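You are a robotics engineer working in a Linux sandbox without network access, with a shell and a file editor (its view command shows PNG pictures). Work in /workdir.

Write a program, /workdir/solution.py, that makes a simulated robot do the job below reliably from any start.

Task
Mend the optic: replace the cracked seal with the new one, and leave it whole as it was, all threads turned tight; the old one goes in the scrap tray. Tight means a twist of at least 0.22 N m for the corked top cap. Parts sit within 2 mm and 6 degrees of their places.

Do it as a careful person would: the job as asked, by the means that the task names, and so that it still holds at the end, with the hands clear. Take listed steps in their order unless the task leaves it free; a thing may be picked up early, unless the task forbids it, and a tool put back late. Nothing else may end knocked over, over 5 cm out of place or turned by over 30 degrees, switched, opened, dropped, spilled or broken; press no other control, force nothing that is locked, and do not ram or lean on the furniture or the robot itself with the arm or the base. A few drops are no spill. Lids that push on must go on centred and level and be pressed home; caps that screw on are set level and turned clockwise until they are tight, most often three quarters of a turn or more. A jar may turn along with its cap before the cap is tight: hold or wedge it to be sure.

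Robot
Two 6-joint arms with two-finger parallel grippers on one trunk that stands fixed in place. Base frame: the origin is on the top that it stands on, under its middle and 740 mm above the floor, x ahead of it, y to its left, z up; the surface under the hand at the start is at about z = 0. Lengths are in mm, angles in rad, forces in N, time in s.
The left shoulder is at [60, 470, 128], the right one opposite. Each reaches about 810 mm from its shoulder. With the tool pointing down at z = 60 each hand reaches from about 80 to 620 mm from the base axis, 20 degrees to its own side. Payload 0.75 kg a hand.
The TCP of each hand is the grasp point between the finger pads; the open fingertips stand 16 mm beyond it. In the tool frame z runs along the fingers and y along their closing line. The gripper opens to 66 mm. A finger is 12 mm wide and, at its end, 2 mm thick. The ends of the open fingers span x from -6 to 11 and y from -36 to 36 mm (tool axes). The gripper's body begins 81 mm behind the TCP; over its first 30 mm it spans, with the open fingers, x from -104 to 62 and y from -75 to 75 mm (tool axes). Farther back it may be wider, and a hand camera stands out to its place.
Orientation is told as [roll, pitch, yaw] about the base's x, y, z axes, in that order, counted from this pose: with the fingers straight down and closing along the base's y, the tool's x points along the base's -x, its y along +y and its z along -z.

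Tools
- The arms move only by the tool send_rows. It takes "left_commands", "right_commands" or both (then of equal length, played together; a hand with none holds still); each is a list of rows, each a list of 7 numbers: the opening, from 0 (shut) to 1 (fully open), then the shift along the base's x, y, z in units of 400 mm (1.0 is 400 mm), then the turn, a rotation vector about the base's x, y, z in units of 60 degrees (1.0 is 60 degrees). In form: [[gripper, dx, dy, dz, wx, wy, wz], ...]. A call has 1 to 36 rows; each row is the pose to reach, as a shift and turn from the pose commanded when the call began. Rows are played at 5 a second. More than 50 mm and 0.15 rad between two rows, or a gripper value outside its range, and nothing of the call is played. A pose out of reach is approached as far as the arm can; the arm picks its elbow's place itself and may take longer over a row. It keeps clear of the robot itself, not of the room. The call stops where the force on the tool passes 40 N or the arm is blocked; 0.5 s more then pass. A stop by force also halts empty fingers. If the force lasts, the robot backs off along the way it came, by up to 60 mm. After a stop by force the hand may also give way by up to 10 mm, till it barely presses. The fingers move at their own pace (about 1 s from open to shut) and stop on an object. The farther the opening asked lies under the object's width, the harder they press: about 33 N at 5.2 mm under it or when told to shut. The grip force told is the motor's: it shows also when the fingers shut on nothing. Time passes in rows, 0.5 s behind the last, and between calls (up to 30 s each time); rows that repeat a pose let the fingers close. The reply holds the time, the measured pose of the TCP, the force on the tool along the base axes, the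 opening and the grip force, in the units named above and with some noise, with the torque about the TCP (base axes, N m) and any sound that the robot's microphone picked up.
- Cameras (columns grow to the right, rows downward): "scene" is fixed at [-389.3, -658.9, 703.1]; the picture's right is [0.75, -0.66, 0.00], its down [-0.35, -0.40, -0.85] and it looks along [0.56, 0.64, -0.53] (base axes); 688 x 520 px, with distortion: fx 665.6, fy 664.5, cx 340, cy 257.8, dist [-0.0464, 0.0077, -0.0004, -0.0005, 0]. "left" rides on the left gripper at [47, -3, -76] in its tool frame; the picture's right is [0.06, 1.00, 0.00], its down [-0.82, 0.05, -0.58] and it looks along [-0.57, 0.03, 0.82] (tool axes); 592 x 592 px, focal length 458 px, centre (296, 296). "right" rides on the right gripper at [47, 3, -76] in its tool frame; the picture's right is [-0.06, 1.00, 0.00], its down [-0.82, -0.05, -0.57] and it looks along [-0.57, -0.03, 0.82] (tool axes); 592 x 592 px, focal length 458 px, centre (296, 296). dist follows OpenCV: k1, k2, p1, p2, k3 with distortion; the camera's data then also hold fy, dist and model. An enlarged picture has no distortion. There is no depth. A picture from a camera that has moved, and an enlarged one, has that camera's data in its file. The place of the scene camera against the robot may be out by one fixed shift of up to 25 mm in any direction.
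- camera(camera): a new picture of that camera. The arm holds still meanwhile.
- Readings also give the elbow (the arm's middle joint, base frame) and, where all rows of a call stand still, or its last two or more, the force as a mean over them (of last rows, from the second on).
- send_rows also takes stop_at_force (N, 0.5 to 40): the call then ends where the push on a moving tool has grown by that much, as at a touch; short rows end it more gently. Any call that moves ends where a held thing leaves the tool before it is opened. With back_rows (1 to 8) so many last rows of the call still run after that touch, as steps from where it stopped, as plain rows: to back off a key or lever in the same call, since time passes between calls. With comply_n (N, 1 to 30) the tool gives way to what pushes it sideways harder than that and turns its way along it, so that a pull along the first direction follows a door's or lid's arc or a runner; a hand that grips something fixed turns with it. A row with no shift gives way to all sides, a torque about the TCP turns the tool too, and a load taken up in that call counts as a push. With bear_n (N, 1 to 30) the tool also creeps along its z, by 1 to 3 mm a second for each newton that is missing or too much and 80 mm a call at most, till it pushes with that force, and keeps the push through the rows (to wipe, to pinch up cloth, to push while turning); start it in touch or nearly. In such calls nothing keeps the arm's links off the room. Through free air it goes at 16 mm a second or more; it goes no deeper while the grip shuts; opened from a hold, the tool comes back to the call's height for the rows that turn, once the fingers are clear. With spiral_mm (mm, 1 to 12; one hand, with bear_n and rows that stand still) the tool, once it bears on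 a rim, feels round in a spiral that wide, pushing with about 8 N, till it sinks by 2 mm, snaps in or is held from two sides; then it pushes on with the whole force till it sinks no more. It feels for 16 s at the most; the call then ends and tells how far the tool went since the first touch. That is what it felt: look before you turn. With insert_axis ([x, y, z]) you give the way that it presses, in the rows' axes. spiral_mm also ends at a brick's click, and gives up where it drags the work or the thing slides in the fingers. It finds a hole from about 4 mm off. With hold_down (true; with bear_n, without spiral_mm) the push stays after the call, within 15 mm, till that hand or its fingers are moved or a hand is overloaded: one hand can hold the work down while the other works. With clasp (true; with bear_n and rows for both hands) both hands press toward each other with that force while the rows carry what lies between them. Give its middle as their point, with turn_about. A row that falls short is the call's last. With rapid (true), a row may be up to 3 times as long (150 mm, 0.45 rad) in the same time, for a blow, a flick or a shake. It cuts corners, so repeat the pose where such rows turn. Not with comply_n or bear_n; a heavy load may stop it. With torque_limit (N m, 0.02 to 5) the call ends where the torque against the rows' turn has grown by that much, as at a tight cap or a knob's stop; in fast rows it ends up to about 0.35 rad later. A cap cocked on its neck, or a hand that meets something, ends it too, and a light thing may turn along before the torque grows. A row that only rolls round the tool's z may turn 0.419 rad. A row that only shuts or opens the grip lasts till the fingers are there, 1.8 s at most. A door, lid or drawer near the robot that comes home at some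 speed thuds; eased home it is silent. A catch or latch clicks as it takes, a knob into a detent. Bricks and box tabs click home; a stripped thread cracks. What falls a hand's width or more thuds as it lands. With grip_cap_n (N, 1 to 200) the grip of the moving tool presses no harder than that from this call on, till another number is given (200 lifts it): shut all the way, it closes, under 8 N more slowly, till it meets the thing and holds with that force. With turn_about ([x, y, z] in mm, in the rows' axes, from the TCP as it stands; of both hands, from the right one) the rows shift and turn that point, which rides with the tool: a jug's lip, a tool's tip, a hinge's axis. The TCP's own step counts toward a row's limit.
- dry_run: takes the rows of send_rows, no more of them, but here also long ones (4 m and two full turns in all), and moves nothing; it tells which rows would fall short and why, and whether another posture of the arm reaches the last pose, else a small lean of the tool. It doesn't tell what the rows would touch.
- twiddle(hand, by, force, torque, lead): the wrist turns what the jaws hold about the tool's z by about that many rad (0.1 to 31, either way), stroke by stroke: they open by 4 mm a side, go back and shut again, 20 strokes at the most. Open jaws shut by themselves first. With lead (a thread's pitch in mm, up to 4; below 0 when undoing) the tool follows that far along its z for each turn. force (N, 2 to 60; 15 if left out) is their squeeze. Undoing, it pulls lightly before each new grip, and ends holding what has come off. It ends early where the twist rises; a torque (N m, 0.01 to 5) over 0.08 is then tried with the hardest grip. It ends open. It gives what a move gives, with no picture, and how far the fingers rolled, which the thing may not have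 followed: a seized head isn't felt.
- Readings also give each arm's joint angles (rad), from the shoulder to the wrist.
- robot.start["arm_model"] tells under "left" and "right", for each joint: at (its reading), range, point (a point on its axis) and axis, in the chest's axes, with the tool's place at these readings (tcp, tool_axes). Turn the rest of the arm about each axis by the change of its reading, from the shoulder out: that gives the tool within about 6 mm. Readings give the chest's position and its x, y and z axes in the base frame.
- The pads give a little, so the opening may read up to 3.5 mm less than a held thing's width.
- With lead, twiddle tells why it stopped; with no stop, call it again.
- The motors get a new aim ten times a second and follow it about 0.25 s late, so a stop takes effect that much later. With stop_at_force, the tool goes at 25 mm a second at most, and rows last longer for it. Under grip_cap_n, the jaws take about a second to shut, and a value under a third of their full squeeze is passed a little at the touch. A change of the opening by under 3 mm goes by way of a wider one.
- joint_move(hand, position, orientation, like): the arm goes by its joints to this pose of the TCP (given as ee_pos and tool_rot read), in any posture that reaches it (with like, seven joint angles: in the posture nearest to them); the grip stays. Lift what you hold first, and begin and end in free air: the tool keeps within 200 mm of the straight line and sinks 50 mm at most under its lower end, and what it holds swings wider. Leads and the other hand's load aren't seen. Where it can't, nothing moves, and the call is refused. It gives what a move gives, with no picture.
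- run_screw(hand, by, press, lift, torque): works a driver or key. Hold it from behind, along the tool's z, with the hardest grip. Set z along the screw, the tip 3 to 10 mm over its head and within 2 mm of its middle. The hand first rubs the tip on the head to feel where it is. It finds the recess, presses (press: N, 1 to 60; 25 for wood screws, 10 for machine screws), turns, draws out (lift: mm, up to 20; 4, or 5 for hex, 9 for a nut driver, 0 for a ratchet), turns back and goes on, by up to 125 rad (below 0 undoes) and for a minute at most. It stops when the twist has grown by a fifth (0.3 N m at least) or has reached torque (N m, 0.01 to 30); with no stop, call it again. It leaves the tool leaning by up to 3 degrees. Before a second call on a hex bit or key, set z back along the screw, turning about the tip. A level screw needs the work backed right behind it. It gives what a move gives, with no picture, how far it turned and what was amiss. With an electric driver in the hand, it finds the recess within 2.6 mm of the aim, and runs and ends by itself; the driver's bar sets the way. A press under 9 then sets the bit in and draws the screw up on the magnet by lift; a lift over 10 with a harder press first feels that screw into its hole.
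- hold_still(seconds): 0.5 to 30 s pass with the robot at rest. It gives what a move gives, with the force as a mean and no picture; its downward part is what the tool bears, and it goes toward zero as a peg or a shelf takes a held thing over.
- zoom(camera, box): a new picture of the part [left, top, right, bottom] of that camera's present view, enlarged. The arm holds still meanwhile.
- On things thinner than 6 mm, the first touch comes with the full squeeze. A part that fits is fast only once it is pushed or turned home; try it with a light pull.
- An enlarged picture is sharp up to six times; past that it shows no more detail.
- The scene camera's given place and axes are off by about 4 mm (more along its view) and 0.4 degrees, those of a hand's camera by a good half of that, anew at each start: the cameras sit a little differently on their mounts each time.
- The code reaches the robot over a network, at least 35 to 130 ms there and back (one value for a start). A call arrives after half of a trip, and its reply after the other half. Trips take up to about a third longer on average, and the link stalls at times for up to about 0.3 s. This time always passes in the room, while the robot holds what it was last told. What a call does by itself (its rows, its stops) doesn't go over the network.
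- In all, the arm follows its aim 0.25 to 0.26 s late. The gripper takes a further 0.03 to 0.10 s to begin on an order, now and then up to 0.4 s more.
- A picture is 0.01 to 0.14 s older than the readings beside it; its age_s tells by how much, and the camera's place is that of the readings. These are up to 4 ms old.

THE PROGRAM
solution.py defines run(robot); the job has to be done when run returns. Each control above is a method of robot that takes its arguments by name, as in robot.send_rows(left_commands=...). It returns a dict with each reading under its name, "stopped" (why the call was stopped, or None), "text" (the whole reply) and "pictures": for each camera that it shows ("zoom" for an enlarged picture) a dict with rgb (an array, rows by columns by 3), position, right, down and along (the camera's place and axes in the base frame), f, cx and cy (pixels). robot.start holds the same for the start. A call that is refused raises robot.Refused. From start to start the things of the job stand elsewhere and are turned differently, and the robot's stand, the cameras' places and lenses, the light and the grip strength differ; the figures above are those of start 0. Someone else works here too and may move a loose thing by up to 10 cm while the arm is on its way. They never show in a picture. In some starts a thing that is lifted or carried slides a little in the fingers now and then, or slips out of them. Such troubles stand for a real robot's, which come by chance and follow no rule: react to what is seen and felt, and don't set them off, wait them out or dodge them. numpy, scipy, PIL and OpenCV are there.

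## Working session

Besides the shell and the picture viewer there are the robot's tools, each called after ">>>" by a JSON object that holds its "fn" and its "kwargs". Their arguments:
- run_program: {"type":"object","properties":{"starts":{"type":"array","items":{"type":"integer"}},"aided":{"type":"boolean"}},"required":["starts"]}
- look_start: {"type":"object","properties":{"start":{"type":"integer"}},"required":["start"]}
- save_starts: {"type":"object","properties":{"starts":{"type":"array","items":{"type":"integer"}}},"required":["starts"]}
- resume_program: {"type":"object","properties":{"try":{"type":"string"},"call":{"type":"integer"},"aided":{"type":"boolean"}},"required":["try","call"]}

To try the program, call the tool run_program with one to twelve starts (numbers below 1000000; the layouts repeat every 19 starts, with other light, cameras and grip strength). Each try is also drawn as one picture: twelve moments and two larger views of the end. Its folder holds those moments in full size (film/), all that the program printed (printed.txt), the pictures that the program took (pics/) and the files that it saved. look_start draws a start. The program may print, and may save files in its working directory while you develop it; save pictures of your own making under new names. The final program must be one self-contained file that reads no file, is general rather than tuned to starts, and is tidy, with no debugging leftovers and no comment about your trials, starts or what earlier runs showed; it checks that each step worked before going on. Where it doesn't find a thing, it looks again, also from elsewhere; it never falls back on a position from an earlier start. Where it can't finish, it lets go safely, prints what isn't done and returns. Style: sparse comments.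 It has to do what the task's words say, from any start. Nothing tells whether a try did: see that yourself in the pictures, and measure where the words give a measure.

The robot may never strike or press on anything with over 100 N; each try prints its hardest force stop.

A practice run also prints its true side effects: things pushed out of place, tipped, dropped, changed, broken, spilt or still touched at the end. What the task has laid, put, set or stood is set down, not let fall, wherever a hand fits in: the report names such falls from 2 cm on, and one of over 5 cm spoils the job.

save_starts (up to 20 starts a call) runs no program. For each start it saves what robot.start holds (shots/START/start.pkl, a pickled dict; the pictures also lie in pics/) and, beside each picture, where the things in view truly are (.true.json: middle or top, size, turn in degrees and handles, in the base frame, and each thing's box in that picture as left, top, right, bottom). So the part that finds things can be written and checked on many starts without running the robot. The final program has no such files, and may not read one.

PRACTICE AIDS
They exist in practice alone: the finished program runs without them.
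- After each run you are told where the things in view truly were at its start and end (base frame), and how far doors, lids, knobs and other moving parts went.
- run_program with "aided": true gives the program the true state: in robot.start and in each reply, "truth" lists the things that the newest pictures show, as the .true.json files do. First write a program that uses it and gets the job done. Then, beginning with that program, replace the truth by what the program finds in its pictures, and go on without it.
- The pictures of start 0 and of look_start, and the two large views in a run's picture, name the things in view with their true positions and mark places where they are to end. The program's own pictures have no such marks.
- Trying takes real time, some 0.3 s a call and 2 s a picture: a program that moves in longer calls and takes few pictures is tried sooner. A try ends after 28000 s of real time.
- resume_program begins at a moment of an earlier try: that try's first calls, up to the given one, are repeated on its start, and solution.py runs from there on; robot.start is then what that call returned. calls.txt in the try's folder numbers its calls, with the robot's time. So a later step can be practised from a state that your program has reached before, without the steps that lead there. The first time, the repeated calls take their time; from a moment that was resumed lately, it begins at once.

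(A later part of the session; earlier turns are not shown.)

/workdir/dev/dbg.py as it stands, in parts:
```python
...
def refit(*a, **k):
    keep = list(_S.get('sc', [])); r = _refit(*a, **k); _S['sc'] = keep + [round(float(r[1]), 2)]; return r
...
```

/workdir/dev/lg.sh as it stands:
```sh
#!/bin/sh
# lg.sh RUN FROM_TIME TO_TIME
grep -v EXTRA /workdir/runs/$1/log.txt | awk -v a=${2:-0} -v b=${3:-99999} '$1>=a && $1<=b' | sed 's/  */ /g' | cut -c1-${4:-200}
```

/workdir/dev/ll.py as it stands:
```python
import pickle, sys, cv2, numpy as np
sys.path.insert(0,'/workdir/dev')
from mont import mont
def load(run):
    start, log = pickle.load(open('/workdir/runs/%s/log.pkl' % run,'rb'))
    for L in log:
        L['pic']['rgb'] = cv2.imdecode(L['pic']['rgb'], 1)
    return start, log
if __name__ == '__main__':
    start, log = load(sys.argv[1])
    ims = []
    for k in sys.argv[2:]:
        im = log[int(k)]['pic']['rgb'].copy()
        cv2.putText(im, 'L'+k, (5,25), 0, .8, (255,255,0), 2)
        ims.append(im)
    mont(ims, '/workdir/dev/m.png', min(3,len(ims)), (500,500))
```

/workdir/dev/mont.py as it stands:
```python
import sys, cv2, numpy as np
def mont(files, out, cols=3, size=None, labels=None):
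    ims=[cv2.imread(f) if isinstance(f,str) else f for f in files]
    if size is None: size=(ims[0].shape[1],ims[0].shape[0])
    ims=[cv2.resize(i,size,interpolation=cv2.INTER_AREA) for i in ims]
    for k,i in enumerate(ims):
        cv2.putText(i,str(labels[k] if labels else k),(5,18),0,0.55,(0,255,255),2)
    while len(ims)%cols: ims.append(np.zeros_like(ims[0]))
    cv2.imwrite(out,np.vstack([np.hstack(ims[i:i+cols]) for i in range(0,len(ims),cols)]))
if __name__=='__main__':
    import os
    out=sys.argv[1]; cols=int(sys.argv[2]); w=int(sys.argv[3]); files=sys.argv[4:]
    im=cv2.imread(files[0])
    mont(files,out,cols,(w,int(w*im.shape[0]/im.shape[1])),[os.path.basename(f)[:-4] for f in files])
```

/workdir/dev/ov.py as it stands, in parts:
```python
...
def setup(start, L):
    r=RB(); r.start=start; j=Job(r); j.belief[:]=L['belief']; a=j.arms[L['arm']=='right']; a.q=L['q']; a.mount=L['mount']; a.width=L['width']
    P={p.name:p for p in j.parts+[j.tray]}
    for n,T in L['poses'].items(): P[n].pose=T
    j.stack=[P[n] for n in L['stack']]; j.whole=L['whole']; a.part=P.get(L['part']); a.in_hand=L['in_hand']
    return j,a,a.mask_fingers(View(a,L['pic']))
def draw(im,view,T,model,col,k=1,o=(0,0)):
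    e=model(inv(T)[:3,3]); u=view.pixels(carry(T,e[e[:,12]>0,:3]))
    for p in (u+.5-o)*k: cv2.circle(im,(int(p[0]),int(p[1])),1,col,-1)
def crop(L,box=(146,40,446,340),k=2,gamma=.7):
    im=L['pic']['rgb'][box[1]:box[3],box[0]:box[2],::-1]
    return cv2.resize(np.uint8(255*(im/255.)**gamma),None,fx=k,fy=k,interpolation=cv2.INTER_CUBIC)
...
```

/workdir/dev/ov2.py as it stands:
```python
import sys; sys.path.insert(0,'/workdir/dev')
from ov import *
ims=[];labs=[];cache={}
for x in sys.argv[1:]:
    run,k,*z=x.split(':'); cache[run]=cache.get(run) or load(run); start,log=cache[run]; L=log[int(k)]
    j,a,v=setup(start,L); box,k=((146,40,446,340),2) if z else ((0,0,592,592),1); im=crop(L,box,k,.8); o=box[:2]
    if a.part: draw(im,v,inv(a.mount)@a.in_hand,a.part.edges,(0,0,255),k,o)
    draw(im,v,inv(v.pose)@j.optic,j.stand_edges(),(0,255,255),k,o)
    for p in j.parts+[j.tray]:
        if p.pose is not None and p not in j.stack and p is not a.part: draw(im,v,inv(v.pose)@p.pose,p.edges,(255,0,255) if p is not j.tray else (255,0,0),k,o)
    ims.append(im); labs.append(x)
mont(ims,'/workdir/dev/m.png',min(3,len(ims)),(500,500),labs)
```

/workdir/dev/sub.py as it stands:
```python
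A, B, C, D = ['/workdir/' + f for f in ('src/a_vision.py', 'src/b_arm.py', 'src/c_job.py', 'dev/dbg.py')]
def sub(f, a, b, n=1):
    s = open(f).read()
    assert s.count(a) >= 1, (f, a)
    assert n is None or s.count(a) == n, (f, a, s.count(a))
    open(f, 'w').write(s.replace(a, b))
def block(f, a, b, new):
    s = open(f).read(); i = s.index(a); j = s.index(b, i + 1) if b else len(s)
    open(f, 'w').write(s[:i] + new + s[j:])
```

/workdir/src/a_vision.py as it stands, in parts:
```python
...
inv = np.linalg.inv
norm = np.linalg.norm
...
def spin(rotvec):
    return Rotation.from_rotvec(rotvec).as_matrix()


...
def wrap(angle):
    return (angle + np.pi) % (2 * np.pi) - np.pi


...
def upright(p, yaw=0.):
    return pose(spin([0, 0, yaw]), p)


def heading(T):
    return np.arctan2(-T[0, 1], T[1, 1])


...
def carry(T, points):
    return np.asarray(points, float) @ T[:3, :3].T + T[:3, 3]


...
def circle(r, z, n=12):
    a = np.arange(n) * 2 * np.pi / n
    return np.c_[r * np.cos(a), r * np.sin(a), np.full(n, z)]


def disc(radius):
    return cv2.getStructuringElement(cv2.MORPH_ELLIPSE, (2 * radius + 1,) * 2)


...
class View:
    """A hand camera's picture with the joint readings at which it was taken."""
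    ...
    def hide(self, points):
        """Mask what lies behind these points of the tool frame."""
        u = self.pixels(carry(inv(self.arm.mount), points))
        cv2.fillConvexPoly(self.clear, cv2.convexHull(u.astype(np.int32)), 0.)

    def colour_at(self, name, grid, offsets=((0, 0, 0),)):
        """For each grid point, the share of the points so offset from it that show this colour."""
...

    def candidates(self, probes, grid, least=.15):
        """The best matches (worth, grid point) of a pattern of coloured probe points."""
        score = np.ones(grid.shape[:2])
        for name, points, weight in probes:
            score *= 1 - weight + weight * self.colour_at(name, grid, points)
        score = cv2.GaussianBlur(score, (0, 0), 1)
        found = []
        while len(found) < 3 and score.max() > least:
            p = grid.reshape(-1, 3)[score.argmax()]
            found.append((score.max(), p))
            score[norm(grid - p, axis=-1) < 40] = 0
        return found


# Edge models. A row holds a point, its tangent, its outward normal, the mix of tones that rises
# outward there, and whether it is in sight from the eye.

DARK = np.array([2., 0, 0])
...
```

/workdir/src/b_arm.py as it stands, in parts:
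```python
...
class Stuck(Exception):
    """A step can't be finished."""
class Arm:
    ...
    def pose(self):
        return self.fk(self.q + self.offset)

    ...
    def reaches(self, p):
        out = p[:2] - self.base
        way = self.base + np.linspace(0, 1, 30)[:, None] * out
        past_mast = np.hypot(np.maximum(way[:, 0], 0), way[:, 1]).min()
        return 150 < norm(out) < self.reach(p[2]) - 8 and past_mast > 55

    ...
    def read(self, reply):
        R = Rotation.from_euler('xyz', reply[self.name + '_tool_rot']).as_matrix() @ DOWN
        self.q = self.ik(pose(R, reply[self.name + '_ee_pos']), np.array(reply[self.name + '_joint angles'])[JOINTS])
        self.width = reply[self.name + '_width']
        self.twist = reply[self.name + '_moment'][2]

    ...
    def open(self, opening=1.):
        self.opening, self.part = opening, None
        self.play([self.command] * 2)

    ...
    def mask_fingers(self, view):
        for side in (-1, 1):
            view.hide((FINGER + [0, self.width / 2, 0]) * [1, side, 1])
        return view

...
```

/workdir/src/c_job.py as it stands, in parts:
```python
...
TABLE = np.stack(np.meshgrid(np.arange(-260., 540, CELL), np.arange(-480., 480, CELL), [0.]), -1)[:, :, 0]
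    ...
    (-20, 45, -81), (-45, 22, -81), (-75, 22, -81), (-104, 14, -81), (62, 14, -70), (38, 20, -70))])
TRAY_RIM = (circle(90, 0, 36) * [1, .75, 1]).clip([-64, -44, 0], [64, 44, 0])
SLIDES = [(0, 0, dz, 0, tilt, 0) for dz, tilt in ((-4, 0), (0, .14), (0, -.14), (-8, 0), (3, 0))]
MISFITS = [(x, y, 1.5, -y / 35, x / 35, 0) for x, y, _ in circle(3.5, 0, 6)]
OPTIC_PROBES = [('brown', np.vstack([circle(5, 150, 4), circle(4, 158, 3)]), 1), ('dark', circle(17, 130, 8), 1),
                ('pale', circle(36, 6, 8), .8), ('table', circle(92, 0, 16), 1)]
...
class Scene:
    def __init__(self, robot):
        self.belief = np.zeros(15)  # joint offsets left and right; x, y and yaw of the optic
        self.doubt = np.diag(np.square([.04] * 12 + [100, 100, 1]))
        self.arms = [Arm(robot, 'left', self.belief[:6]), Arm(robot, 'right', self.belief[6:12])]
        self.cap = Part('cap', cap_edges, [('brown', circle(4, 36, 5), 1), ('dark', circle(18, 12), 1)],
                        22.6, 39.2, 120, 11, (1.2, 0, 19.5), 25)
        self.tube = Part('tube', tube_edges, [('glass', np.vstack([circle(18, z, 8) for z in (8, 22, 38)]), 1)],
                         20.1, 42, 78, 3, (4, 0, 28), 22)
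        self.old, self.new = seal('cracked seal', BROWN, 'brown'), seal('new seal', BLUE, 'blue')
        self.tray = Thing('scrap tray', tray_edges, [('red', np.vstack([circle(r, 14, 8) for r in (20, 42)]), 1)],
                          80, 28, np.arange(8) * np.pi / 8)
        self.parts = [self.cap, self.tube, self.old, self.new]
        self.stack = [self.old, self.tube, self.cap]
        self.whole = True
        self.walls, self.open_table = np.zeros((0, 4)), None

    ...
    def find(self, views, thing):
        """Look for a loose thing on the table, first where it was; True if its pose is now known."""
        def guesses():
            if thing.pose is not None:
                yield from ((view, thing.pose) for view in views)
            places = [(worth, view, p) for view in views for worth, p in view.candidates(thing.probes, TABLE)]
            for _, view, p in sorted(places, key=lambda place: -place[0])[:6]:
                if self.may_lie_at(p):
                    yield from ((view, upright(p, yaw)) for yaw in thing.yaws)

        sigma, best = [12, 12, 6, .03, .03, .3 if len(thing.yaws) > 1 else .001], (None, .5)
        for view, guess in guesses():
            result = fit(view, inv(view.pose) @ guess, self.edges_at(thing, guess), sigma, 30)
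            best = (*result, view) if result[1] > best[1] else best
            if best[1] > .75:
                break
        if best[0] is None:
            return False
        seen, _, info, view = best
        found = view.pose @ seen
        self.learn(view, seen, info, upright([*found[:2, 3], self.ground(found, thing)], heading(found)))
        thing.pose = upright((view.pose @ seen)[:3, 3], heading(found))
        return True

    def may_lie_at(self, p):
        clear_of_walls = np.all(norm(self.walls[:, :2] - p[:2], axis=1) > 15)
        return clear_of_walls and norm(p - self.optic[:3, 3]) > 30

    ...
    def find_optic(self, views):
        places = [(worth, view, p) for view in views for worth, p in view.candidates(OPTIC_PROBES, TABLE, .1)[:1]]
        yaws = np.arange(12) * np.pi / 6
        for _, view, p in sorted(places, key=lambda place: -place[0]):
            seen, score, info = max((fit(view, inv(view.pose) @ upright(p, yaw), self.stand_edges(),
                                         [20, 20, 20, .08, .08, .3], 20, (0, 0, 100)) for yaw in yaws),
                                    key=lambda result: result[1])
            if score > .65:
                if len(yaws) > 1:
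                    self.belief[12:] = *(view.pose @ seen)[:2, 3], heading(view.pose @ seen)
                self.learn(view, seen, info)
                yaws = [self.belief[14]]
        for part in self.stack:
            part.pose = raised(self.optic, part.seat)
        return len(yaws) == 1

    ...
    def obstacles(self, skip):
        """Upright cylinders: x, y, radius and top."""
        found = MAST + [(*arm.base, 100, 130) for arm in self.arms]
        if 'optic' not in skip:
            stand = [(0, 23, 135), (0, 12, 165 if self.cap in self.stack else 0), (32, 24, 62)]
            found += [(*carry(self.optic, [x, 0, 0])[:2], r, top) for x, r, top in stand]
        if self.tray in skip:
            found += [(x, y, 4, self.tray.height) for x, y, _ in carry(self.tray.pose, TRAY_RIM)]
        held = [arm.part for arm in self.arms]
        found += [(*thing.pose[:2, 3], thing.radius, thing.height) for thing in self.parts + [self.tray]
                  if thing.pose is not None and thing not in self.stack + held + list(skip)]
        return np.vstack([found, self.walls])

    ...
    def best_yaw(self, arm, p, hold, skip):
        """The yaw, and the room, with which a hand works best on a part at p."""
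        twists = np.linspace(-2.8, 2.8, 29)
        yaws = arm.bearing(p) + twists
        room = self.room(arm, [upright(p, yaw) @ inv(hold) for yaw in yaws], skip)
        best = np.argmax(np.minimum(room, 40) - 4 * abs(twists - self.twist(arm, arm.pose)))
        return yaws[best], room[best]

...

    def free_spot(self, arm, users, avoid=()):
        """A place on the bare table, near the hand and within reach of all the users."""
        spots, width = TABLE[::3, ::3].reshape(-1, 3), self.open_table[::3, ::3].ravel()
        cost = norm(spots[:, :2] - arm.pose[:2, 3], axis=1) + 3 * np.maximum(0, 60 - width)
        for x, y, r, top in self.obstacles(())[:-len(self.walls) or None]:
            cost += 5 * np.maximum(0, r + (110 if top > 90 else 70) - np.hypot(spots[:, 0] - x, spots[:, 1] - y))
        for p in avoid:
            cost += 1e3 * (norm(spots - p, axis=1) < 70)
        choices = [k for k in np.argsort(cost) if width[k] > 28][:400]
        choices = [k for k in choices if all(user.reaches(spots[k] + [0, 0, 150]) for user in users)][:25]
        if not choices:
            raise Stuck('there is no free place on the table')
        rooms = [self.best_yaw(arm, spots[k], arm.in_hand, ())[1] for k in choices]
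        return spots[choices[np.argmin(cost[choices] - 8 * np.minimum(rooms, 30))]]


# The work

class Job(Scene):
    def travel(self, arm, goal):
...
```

View /workdir/dev/m.png

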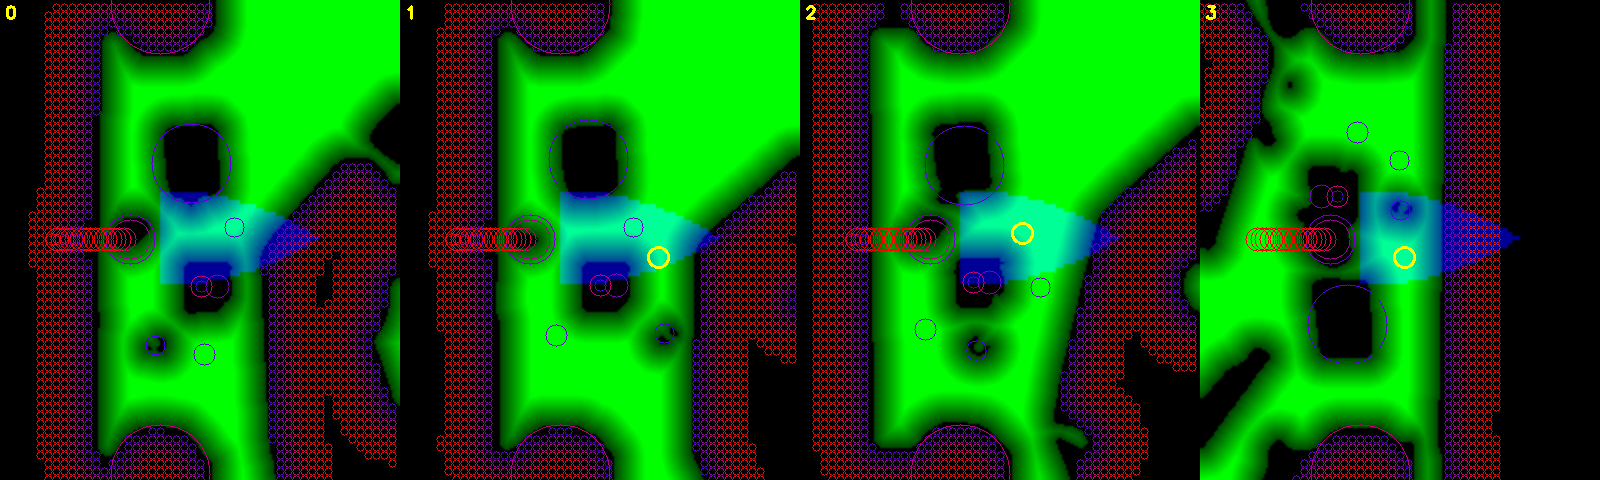

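```bash
cd /workdir && grep -n "scrap tray" runs/026_start31/log.txt | cut -c1-200 | sed 's/  */ /g'; grep -A3 " inspect_tray" runs/026_start31/log.txt | grep look | cut -c1-120; python dev/ov2.py 026_start31:0 026_start31:1 026_start31:2 026_start31:3 026_start31:20 026_start31:22
```

```text
9: 24.4 c14 =find True scrap tray [0.94] [133.8 226.9 11.7] t0.0 TRUE[120. 210. 14.] t0
130: 301.7 c182 =find True scrap tray [0.05, 0.3, 0.3, 0.3, 0.3, 0.02] [137.2 232.5 11.4] t0.0 TRUE[120. 210. 14.] t0
141: 325.8 c199 =find True scrap tray [0.2, 0.55, 0.54, 0.11, 0.99] [133. 219.5 18. ] t0.0 TRUE[134. 215. 14.] t0
 301.7 c182      =look  L21 [0.94] hand[113.6 267.2 144.9] optic[141.3 -38.7] held[ 4.2  0.1 16.2] t2.2 -> [111.6 271.2 
 325.8 c199      =look  L23 [] hand[114.9 273.  146. ] optic[141.3 -38.7] 
```

View /workdir/dev/m.png

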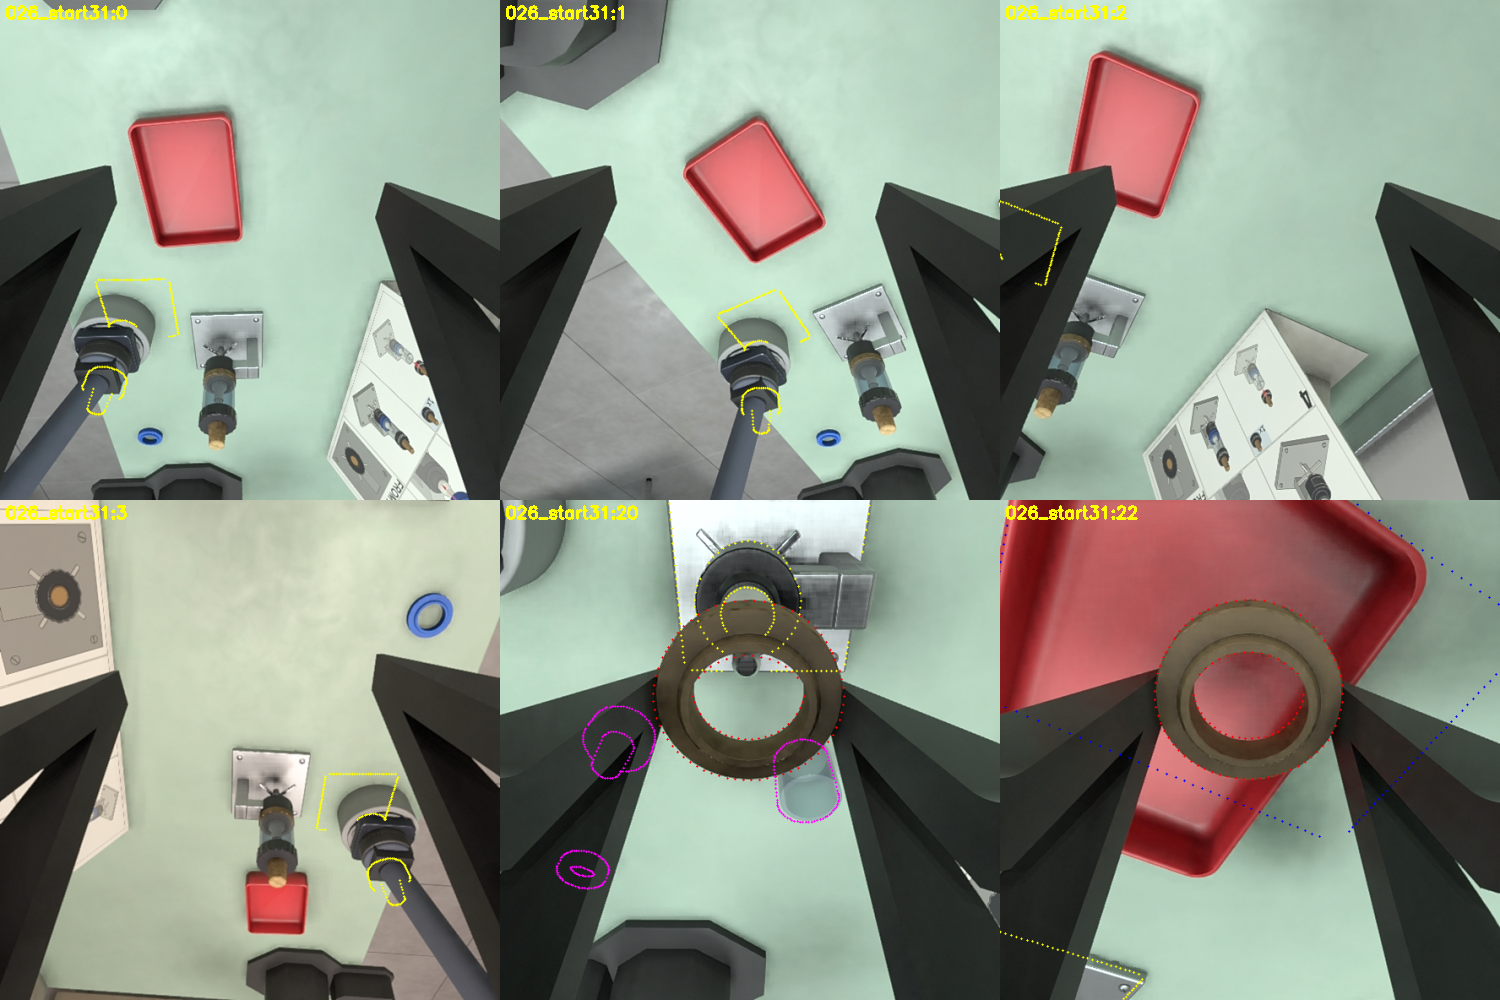

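```bash
cd /workdir && cat > /tmp/e.py <<'E'
import sys; sys.path.insert(0,'/workdir/dev')
from sub import *
block(A, "    def candidates(self", "\n\n# Edge models.", '''    def candidates(self, probes, grid, yaw=0., least=.15):
        """The best matches (worth, pose) of a pattern of coloured probe points, turned by yaw."""
        score = np.ones(grid.shape[:2])
        for name, points, weight in probes:
            score *= 1 - weight + weight * self.colour_at(name, grid, points @ spin([0, 0, yaw]).T)
        score = cv2.GaussianBlur(score, (0, 0), 1)
        found = []
        while len(found) < 3 and score.max() > least:
            p = grid.reshape(-1, 3)[score.argmax()]
            found.append((score.max(), upright(p, yaw)))
            score[norm(grid - p, axis=-1) < 40] = 0
        return found
''')
sub(A, '''def disc(radius):''', '''def oblong(x, y, z, n):
    return (circle(1.42, z, n) * [x, y, 1]).clip([-x, -y, z], [x, y, z])


def disc(radius):''')
sub(C, "TRAY_RIM = (circle(90, 0, 36) * [1, .75, 1]).clip([-64, -44, 0], [64, 44, 0])\n", "")
sub(C, "carry(self.tray.pose, TRAY_RIM)", "carry(self.tray.pose, oblong(64, 44, 0, 40))")
sub(C, '''[('red', np.vstack([circle(r, 14, 8) for r in (20, 42)]), 1)],
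                          80, 28, np.arange(8) * np.pi / 8)''', '''[('red', oblong(60, 40, 24, 16), 1), ('table', oblong(80, 60, 20, 8), .6)],
                          80, 28, np.arange(10) * np.pi / 10)''')
block(C, "        def guesses():", "        for view, guess in guesses():", '''        def guesses():
            if thing.pose is not None and thing is not self.tray:
                yield from ((view, thing.pose) for view in views)
            places = [(worth, view, T) for view in views for yaw in thing.yaws
                      for worth, T in view.candidates(thing.probes, TABLE, yaw) if self.may_lie_at(T[:3, 3])]
            yield from (place[1:] for place in sorted(places, key=lambda place: -place[0])[:6])

        sigma, best = [12, 12, 6, .03, .03, .3 if thing is self.tray else .001], (None, .5)
''')
sub(C, '''        places = [(worth, view, p) for view in views for worth, p in view.candidates(OPTIC_PROBES, TABLE, .1)[:1]]
''', '''        places = [(worth, view, T[:3, 3]) for view in views
                  for worth, T in view.candidates(OPTIC_PROBES, TABLE, least=.1)[:1]]
''')
block(C, "    def free_spot(", "\n\n# The work", '''    def free_spot(self, arm, users, avoid=()):
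        """A place on the bare table near the hand, within reach of the users; the middle is kept for hand-overs."""
        spots, width = TABLE[::3, ::3].reshape(-1, 3), self.open_table[::3, ::3].ravel()
        cost = norm(spots[:, :2] - arm.pose[:2, 3], axis=1) + 3 * np.maximum(0, 60 - width)
        cost += np.maximum(0, 100 - abs(spots[:, 1])) * (len(users) == 1)
        for x, y, r, top in self.obstacles(())[:-len(self.walls) or None]:
            cost += 5 * np.maximum(0, r + (110 if top > 90 else 70) - np.hypot(spots[:, 0] - x, spots[:, 1] - y))
        for p in avoid:
            cost += 1e3 * (norm(spots - p, axis=1) < 70)
        choices = [k for k in np.argsort(cost)
                   if width[k] > 28 and all(user.reaches(spots[k] + [0, 0, 130]) for user in users)][:40]
        if not choices:
            raise Stuck('there is no free place on the table')
        rooms = [min(self.best_yaw(user, spots[k], arm.in_hand, ())[1] for user in users) for k in choices]
        return spots[choices[np.argmin(cost[choices] - 8 * np.minimum(rooms, 30))]]
''')
E
python /tmp/e.py
cat > dev/t7.py <<'E'
import sys,time,glob,os; sys.path.insert(0,'/workdir/dev')
from ov import *
for run in [os.path.basename(d) for p in sys.argv[1:] for d in sorted(glob.glob('runs/%s*'%p))]:
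    try: start,log=load(run)
    except Exception: continue
    if len(log)<8: continue
    out=[]
    j,a,v=setup(start,log[6]); views=[]
    for L in log[:6]:
        a=j.arms[L['arm']=='right']; a.q=L['q']; a.mount=L['mount']; a.width=L['width']; views.append(a.mask_fingers(View(a,L['pic'])))
    def rep(j,L,ok):
        t=[l['truth']['scrap tray'] for l in log[:log.index(L) if 0 else None] if 'scrap tray' in l['truth']][0] if L is None else L['truth']['scrap tray']
        return '%s %s %d'%(ok,j.tray.pose[:2,3]-t['centre'][:2],np.degrees(wrap(2*(heading(j.tray.pose)-np.radians(t['yaw'])))/2))
    j.tray.pose=None; t0=time.time(); ok=j.find(views,j.tray); out.append(rep(j,None,ok)+' %.1fs'%(time.time()-t0))
    txt=open('runs/%s/log.txt'%run).read().splitlines()
    for i,l in enumerate(txt):
        if ' inspect_tray' in l:
            k=[int(x.split('L')[1].split()[0]) for x in txt[i:] if '=look' in x][0]
            j,a,v=setup(start,log[k])
            if a.part: v.hide(carry(a.in_hand,a.part.hull))
            ok=j.find([v],j.tray); out.append('L%d '%k+rep(j,log[k],ok))
    print(run,' | '.join(out))
E
python dev/t7.py 024 025 026; python dev/t6.py 026_start32 026_start30 026_start35 026_start26 | grep ^0
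```

```text
024_start19 True [-4.8 31.3] 0 2.3s | L21 True [-7.1  5.4] 0 | L23 True [-11.5  -3.2] 0
024_start20 True [-5.5  1.3] 0 2.5s | L20 True [-12.9   4.1] 0 | L22 True [-16.9   0.4] 0
024_start22 True [  5.8 -37. ] 0 2.3s | L21 True [ -7.9 -11.2] -1 | L23 True [-9.7 -8.6] -1
024_start26 True [  2.5 -17.9] -1 2.3s | L25 True [13.5 -8.1] 0 | L27 True [18.4  2.1] 0
024_start28 True [  8.8 -39.7] 0 2.4s | L21 False [  3.6 -32.8] 0 | L29 True [-2.3 -2.4] 0
024_start30 True [-2.9 15.9] 0 2.3s | L25 True [-0.5 -3.6] 0 | L27 True [ -9.1 -15. ] 0
026_start20 True [-7.4  2.9] 0 2.8s | L20 True [-12.5   4.8] 0 | L22 True [-17.8  -1.1] 0
026_start26 True [  5.3 -16.2] -1 2.3s | L25 True [10.3 -5. ] 0 | L27 True [19.   2.5] 0
026_start28 True [ 12.2 -34.2] 0 2.6s | L21 True [-1.6 -3.8] 0 | L23 True [-3.5 -0.9] 0
026_start30 True [-6.8 19.9] 0 2.3s | L34 True [-0.6 -5. ] 0 | L36 True [ 9.3 -5.4] 0
026_start31 True [-4.2 21.2] 0 2.4s | L21 True [-2.1  2. ] 0 | L23 True [-6.   0.5] 0
026_start32 True [-0.5 14.8] 0 2.3s
026_start35 True [-8.  16.4] 0 2.4s | L25 True [-0.6  3.7] 0 | L27 True [-7.6  4.2] 0
026_start36 True [-13.4  25.1] 0 2.4s | L21 True [-2.1  6.5] 0 | L23 True [-1.3  3. ] 0
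026_start32 [136.  12.   0.] [np.float64(32.0), np.float64(31.0)]
026_start30 [256. -36.   0.] [np.float64(25.0), np.float64(28.0)]
026_start35 [184.  12.   0.] [np.float64(36.0), np.float64(36.0)]
026_start26 [148. -36.   0.] [np.float64(37.0), np.float64(39.0)]
```

```bash
cd /workdir && python dev/ov2.py 024_start28:21 026_start28:21 026_start20:20 026_start26:25 026_start30:34 026_start36:21
```

```text
(no output)
```

View /workdir/dev/m.png

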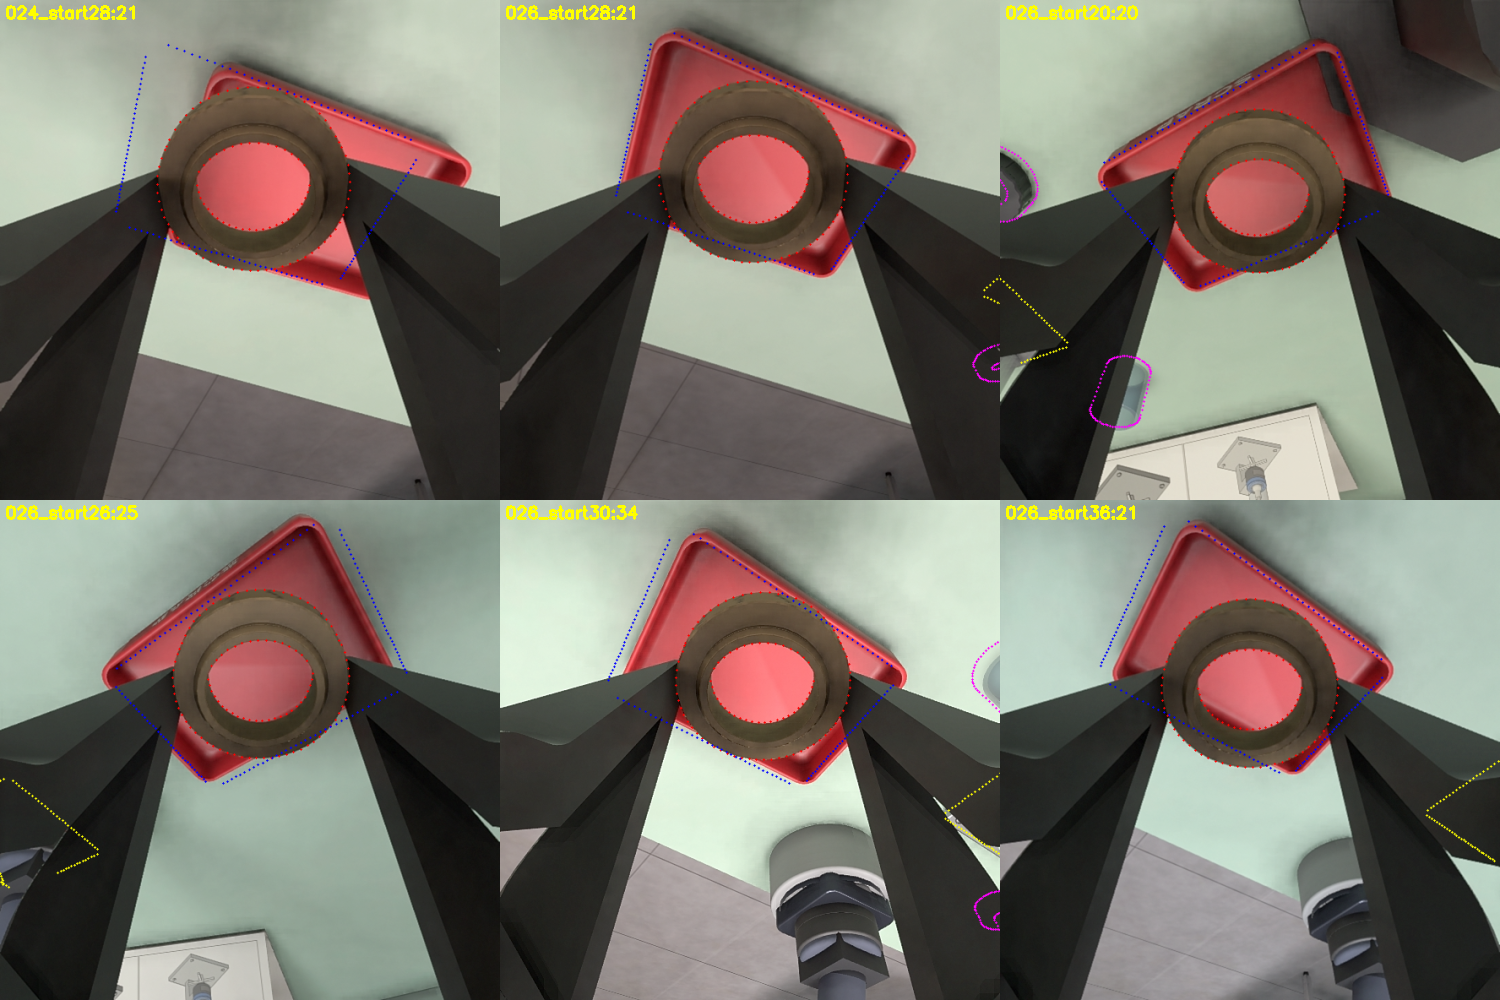

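```bash
cd /workdir && dev/lg.sh 026_start36 261 302 190; echo; grep -h -A2 "=close" runs/02[456]*/log.txt | grep -A1 "w 4[12]" | grep creep | sed 's/  */ /g' | cut -c1-140 | grep "to \(9[0-9]\|10[0-9]\)"
```

```text
 261.6 c152 =lay True 
 261.6 c153 =look L16 [] hand[ 137.2 -249.8 85.4] optic[136.5 -38.9] 
 261.6 c153 =find True tube [0.57, 0.55] [ 136.5 -249.3 19.2] t0.0 TRUE[ 136. -254. 21.] t0
 261.6 c153 =sight True 
 261.6 c153 =lay_aside True 
 261.6 c153 bring cracked seal 
 261.6 c153 take left cracked seal
 261.6 c153 approach left 
 267.4 c155 =travel right [ 170. -330. 330.] yaw 94 miss [ 0. -0.3 -2.2]
 273.8 c157 =travel left [132.3 -45.6 220. ] yaw -93 miss [-0.8 -0.4 0.9]
 273.8 c158 =look L17 [0.28, 0.51, 0.88] hand[114. -52.2 216.5] optic[137.3 -36.4] 
 276.1 c159 =travel left [132.3 -45.6 165. ] yaw -93 miss [3. 0.5 0.8]
 276.1 c160 =look L18 [0.8] hand[134.6 -44.6 166.1] optic[136.7 -35.2] 
 276.1 c160 =approach 
 276.1 c160 =sight True cracked seal [0.79] off[ 0.6 -1.4 -0.3] [137.2 -36.9 75.1] t3.7 TRUE[140. -40. 76.] t0
 278.5 c161 =goto True [ 1.6 1.5 0.9 0. -0. -0.1]
 282.2 c163 =goto True [-0.4 -0.4 15.2 -0. 0.1 0.2]
 282.2 c164 =look L19 [0.73] hand[135.9 -41.2 102.2] optic[136.2 -34.3] 
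 282.2 c164 =sight True cracked seal [0.8] off[ 0.5 -2.7 -0.2] [136.8 -37.1 75.3] t1.9 TRUE[140. -40. 76.] t0
 286.0 c167 =creep True to 97.1 at [135.6 -43.2 96.3] 
 287.4 c168 =goto True [ 0.1 -0.5 9.7 0.5 -0.7 0. ]
 289.4 c170 =creep True to 87.1 at [135.9 -41.8 86.4] 
 290.8 c171 =close w 41.7
 294.0 c174 =creep False to 98.3 at [136.3 -41.8 86.4] [136.7 -37. 75.4] t0.8 TRUE[140. -40. 76.] t0
 295.4 c175 STOPPED stopped in row 4 (left hand): the force on the tool passed its limit at 43 N (the readings are from after the stop); the commanded pose is now the measured one
 295.4 c176 =look L20 [0.1, 0.07, 0.0, 0.27, 0.23, 0.07] hand[135.8 -41.6 86. ] optic[136.5 -34.3] held[ 4.8 0. 16.5] t0.0 -> [136.2 -36.4 75.1] t1.7 TRUE[139. -40. 76.] t1
 295.4 c176 =take True 
 295.4 c176 scrap left
 295.4 c176 inspect_tray left

 276.7 c166 =creep True to 99.6 at [134.1 67.8 99.7] [133.4 63.7 88.1] t1.7 TRUE[140. 58. 88.] t2
 301.1 c173 =creep True to 100.2 at [156.8 36.6 100.2] [157.6 34. 87.4] t1.2 TRUE[162. 41. 87.] t1
 295.7 c175 =creep True to 100.5 at [ 18.9 91.5 100.9] [15.9 88.5 88.8] t2.2 TRUE[11. 88. 88.] t2
 265.3 c154 =creep True to 100.1 at [137. -89.8 101.8] [141. -88.3 89.2] t2.6 TRUE[140. -88. 90.] t2
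 286.4 c174 =creep True to 100.3 at [131.9 61.9 101.5] [130.9 59.2 89. ] t1.8 TRUE[140. 58. 89.] t2
 292.0 c171 =creep True to 99.7 at [17.7 89.1 99.4] [14.7 86.2 88.2] t2.1 TRUE[11. 88. 88.] t2
 262.2 c149 =creep False to 98.2 at [137.8 -88.2 86.2] [139.9 -91.1 75.6] t0.3 TRUE[140. -90. 76.] t0
 293.9 c178 =creep False to 97.4 at [141. -44. 85.5] [141.2 -39.4 76.1] t0.4 TRUE[140. -40. 76.] t0
 263.5 c154 =creep True to 100.4 at [143.9 -91.1 99.9] [145.1 -91.5 87.8] t2.0 TRUE[142. -89. 87.] t2
 275.1 c161 =creep True to 99.5 at [ 81. -84.2 99.4] [ 86.2 -84.1 87.7] t1.4 TRUE[ 89. -88. 88.] t2
 294.0 c174 =creep False to 98.3 at [136.3 -41.8 86.4] [136.7 -37. 75.4] t0.8 TRUE[140. -40. 76.] t0
```

```bash
cd /workdir && grep -B6 -A5 "creep False to 9[78]\.[24] at" runs/02[456]*/log.txt | grep -v EXTRA | grep -v start36 | sed 's/  */ /g;s/runs.//;s/.log.txt//' | cut -c1-190 | head -40; python dev/ov2.py 026_start36:19:z 026_start36:20:z 026_start35:18:z
```

```text
024_start19- 687.9 c492 =approach 
024_start19- 690.1 c494 =creep True to 170.9 at [146.4 -37.1 170.4] [144.1 -36.3 163.4] t1.5 TRUE[143. -42. 161.] t1
024_start19- 691.5 c495 =goto True [-0.4 0.3 -0.1 -0.4 -0.1 -0.3]
024_start19- 694.2 c496 =goto True [ 0.5 -0.9 8.7 -0.3 -0. -0. ]
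024_start19- 694.2 c497 =look L69 [0.61, 1.0] hand[143.5 -35.7 113.6] optic[141.3 -34.6] held[ 4.7 0.2 27.2] t3.6 -> [140.4 -34. 107.5] t5.0 TRUE[141. -41. 105.] t1
024_start19- 700.1 c501 =goto True [ 0.3 0.3 9.6 0. -0.1 0. ]
024_start19: 704.3 c505 =creep False to 97.4 at [145.1 -35.8 110.8] [142.4 -34.3 104.3] t0.6 TRUE[143. -41. 102.] t0
024_start19- 708.5 c509 =creep True to 114.4 at [145.2 -36.1 118.2] [142.5 -34.6 111.8] t1.3 TRUE[143. -41. 110.] t1
024_start19- 708.5 c510 =look L70 [0.49, 0.99] hand[144.9 -35.7 117.8] optic[141.3 -34.6] held[ 4.7 0.2 27.2] t3.6 -> [142.3 -34.2 111.4] t1.4 TRUE[143. -41. 110.] t1
024_start19- 710.2 c511 =goto True [ 0.3 -0.1 13.1 -0.4 -0. 0. ]
024_start19: 714.4 c515 =creep False to 97.4 at [144.7 -36.5 110.5] [142.1 -35.1 104.1] t0.2 TRUE[143. -42. 102.] t2
024_start19- 716.3 c517 =creep True to 114.4 at [145.2 -37.8 115. ] [142.6 -36.4 108.6] t0.4 TRUE[143. -43. 107.] t2
024_start19- 716.3 c518 =look L71 [0.47, 0.97] hand[144.5 -37.4 114.6] optic[141.3 -34.6] held[ 4.7 0.2 27.2] t3.6 -> [141.9 -36. 108.2] t0.3 TRUE[143. -43. 107.] t2
024_start19- 719.3 c520 =goto True [ 0.2 -0.3 10.2 -0.9 -0.4 -0. ]
024_start19: 724.7 c525 =creep False to 97.4 at [146.7 -35.4 108.6] [144.1 -34. 102.1] t0.7 TRUE[145. -41. 101.] t6
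024_start19- 726.6 c527 =creep True to 114.4 at [146.5 -34.7 114.2] [143.9 -33.3 107.7] t0.6 TRUE[145. -40. 106.] t6
024_start19- 726.6 c528 =look L72 [0.42, 0.95] hand[146. -34.3 113.6] optic[141.3 -34.6] held[ 4.7 0.2 27.2] t3.6 -> [143.4 -32.9 107.2] t0.7 TRUE[145. -40. 106.] t6
024_start19- 728.2 c529 =goto True [ 0. -0.4 8.7 -0.7 0.6 -0.4]
024_start19: 732.5 c533 =creep False to 97.4 at [143.2 -34.4 108.6] [140.5 -33. 102.2] t0.5 TRUE[141. -40. 100.] t4
024_start19- 734.4 c535 =creep True to 114.4 at [143.5 -33.6 114.1] [140.9 -32.1 107.7] t0.9 TRUE[142. -38. 106.] t5
024_start19- 734.4 c536 =look L73 [0.4, 0.95] hand[143.2 -33.1 114.1] optic[141.2 -34.6] held[ 4.7 0.2 27.2] t3.6 -> [140.5 -31.6 107.7] t0.9 TRUE[142. -38. 106.] t5
024_start19- 738.7 c539 =goto True [-0.2 0.4 9. -1.1 0.6 -0.2]
024_start19: 741.7 c542 =creep False to 97.4 at [143.2 -36.8 110.3] [140.5 -35.5 103.9] t0.7 TRUE[141. -42. 102.] t4
024_start19- 743.6 c544 =creep True to 114.4 at [143.2 -37.7 116.2] [140.5 -36.3 109.8] t0.4 TRUE[141. -43. 108.] t4
024_start19- 746.0 c545 =seat False 
024_start19- 746.0 c545 lay_aside right
024_start19- 746.0 c545 lay right [ 88. -204. 0.]
024_start19- 750.5 c546 =travel right [ 90.8 -205.2 52.4] yaw -19 miss [ 0.2 0.6 -0.7]
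--
024_start28- 662.3 c458 =look L68 [0.76, 0.84] hand[156.5 41.4 172.9] optic[160.4 37.9] held[ 3.5 -0.1 28.4] t0.1 -> [158.6 38.7 165.5] t0.1 TRUE[159. 41. 165.] t0
024_start28- 662.3 c458 =approach 
024_start28- 663.9 c459 =goto True [ 0.2 0.1 -0.5 -0.5 -0.6 0.1]
024_start28- 666.6 c460 =goto True [ 0.2 -0.6 11.2 0. 0.1 -0.2]
024_start28- 666.6 c461 =look L69 [0.5, 0.98] hand[158.7 39.4 117.3] optic[160.4 37.8] held[ 3.5 -0.1 28.4] t0.1 -> [160.7 36.8 109.8] t1.2 TRUE[161. 38. 110.] t1
024_start28- 675.1 c467 =goto True [ 0.2 0.4 10.3 0.4 0.2 -0.2]
024_start28: 679.5 c471 =creep False to 98.4 at [158.8 40.6 106.6] [160.8 37.8 99.2] t0.3 TRUE[161. 39. 99.] t0
024_start28- 679.5 c471 =seat True 
024_start28- 680.9 c472 is_seated right tube
024_start28- 682.7 c474 =look L70 [0.98] hand[158.8 39. 138.7] optic[160.4 37.7] 
024_start28- 682.7 c474 =sight True tube [0.72] [161.6 35.8 99.9] t2.9 TRUE[161. 39. 99.] t0
```

View /workdir/dev/m.png

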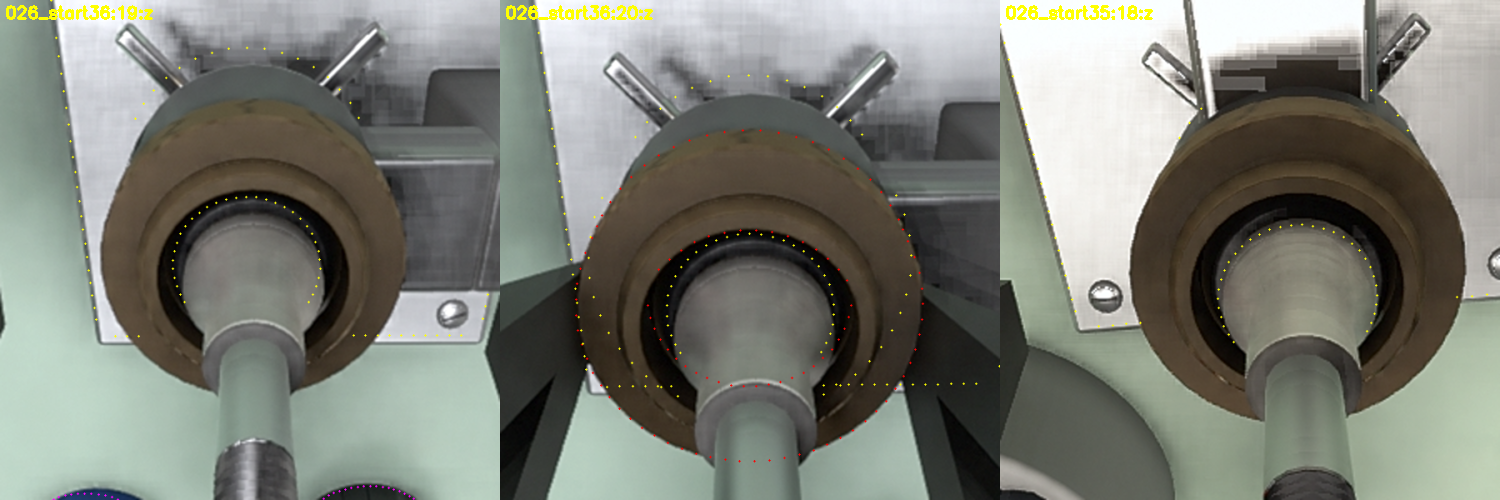

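```bash
cd /workdir && cat dev/t2.py; cat dev/t5.py; dev/lg.sh 026_start30 515 535 190
```

```text
import sys; sys.path.insert(0,'/workdir/dev')
from ov import *
for run in sys.argv[2:]:
    start,log=load(run); cur=None; n=0
    for k,L in enumerate(log):
        if L['part']!=sys.argv[1]: cur=None; continue
        j,a,v=setup(start,L)
        if cur is None: cur=a.in_hand; n+=1; print()
        if n>3: break
        sig,piv=[2,.5,3,.005,.04,.001],(0,0,a.part.hold[2,3]-12)
        out=''
        R=[fit(v,inv(a.mount)@cur,j.edges_at(a.part,a.pose),sig,r,piv,g) for r,g in ((20,False),(5,True),(20,True))]
        for T,s,_ in R:
            H=a.mount@T; out+=' | %.2f %s t%4.1f'%(s,H[:3,3],np.degrees(np.arcsin(H[0,2])))
        cur=a.mount@(R[1] if R[1][1]>.8 else max(R[1:],key=lambda r:r[1]))[0]
        print(run[-2:],k,'z%3d'%a.pose[2,3],out)
import sys,glob; sys.path.insert(0,'/workdir/dev')
from ov import *
np.set_printoptions(precision=2)
def model(tone): return lambda eye: np.vstack([outline(20.1, 0, 20.1, 42, tone, eye, 64, 10), bore(16.85, 0, 42, tone, eye)])
S=[]
for d in sorted(glob.glob('/workdir/runs/02[346]_start*')):
    run=d.split('/')[-1]; start,log=load(run); rows=[]
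    for k,L in enumerate(log):
        if L['part']=='tube' or 'tube' in L['stack'] or L['poses']['tube'] is None: continue
        j,a,v=setup(start,L)
        if a.part: v.hide(carry(a.in_hand,a.part.hull))
        G=inv(v.pose)@j.tube.pose; P=carry(G,np.vstack([circle(18,z,8) for z in (8,22,38)])); u=v.pixels(P)
        if P[:,2].min()<1 or u.min()<20 or u.max()>570 or sample(v.clear,u[None]).min()<1: continue
        R=[fit(v,G,model(np.array(t,float)),[12,12,6,.03,.03,.001],30,(0,0,0),g) for t,g in (([0,8,8],0),([0,16,4],0),([0,20,0],0),([0,8,8],1),([0,16,4],1))]
        T=max(R,key=lambda r:r[1])[0]
        t=tones(cv2.GaussianBlur(v.image,(0,0),1))
        inn=np.median(sample(t,v.pixels(carry(T,np.vstack([circle(18,z,8) for z in (8,22,38)])))[None])[0],0)
        out=np.median(sample(t,v.pixels(carry(T,circle(45,0,16)))[None])[0],0)
        rows.append(np.r_[norm(G[:3,3]),inn-out,[r[1] for r in R]])
        if len(rows)>=7: break
    rows=np.array(rows); S.append(rows)
    print(run,len(rows),'d(light,green,warm) lo',rows[:,1:4].min(0),'hi',rows[:,1:4].max(0),'minscore',rows[:,4:].min(0))
S=np.vstack(S); print('mean',S[:,4:].mean(0),'p10',np.percentile(S[:,4:],10,axis=0))
 515.8 c327 =travel right [142.3 -92. 165.5] yaw -179 miss [ 0. -1.6 -4.5]
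 515.8 c328 =look L54 [0.72, 0.9] hand[142.4 -93.6 161. ] optic[142.5 -91.6] held[ 0.7 -0.4 20.3] t1.0 -> [142.7 -93.2 160.7] t0.5 TRUE[141. -92. 162.] t1
 515.8 c328 =approach 
 518.0 c329 =goto True [-0.1 0.6 -2.3 0.6 0. 0. ]
 518.0 c329 =goto True [ 0.1 1.4 9.7 -1.2 0.4 0. ]
 518.0 c330 =look L55 [0.75, 0.9] hand[142.1 -91.3 161.1] optic[142.5 -91.5] held[ 0.7 -0.3 20.4] t1.3 -> [142.3 -90.9 160.7] t0.3 TRUE[141. -90. 162.] t1
 520.1 c331 =goto True [ 0.3 -0.2 10.3 -1.7 0.1 0. ]
 526.9 c337 =creep False to 136.6 at [141.3 -90.7 142.3] [141.5 -90.3 141.8] t2.9 TRUE[140. -90. 144.] t0
 526.9 c338 =look L56 [0.51, 0.87] hand[141.4 -90.6 142.2] optic[142.6 -91.5] held[ 1.7 0.1 20.6] t7.8 -> [140.3 -90.7 141.5] t6.6 TRUE[140. -90. 144.] t0
 532.0 c342 =creep True to 157.6 at [142.3 -91.8 157.9] [141.2 -91.9 157.1] t6.8 TRUE[141. -91. 159.] t2
 532.0 c343 =look L57 [0.57, 0.88] hand[142.2 -91.7 157.9] optic[142.6 -91.5] held[ 1.5 0.2 20.6] t7.2 -> [141.2 -92. 157.2] t6.1 TRUE[141. -91. 159.] t2
 534.1 c344 =seat False 
 534.1 c344 lay_aside right
 534.1 c344 lay right [208. 24. 0.]
```

```bash
cd /workdir && cat > dev/t8.py <<'E'
import sys; sys.path.insert(0,'/workdir/dev')
from ov import *
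start,log=load('026_start30'); ims=[]
H0=log[56]['in_hand']
for k,sig in ((55,[2,.5,3,.005,.04,.001]),(56,[2,.5,3,.005,.04,.001]),(56,[2,1,3,.03,.04,.001]),(57,[2,.5,3,.005,.04,.001]),(57,[2,1,3,.03,.04,.001]),(58,[2,1,3,.03,.04,.001])):
    L=log[k]; j,a,v=setup(start,L)
    T,s=refit(v,inv(a.mount)@H0,a.part.edges,sig,(0,0,a.part.hold[2,3]-12),SLIDES); H=a.mount@T
    print(k,sig,round(s,2),H[:3,3],np.degrees(H[:2,2]))
    im=crop(L,(126,0,466,340),2,.5); draw(im,v,T,a.part.edges,(0,0,255),2,(126,0)); ims.append(im)
mont(ims,'dev/m.png',3,(520,520))
E
python dev/t8.py
```

```text
55 [2, 0.5, 3, 0.005, 0.04, 0.001] 0.73 [ 0.8 -0.3 20.3] [-1.2 -0.2]
56 [2, 0.5, 3, 0.005, 0.04, 0.001] 0.51 [ 1.7  0.1 20.6] [-7.8 -0.1]
56 [2, 1, 3, 0.03, 0.04, 0.001] 0.69 [ 0.9 -0.6 19.4] [-2.8  2.2]
57 [2, 0.5, 3, 0.005, 0.04, 0.001] 0.56 [ 1.8  0.  20.6] [-8.1 -0.1]
57 [2, 1, 3, 0.03, 0.04, 0.001] 0.65 [ 1.2 -0.5 19. ] [-2.8  2. ]
58 [2, 1, 3, 0.03, 0.04, 0.001] 0.69 [ 0.9 -0.5 19.1] [-2.7  1.8]
```

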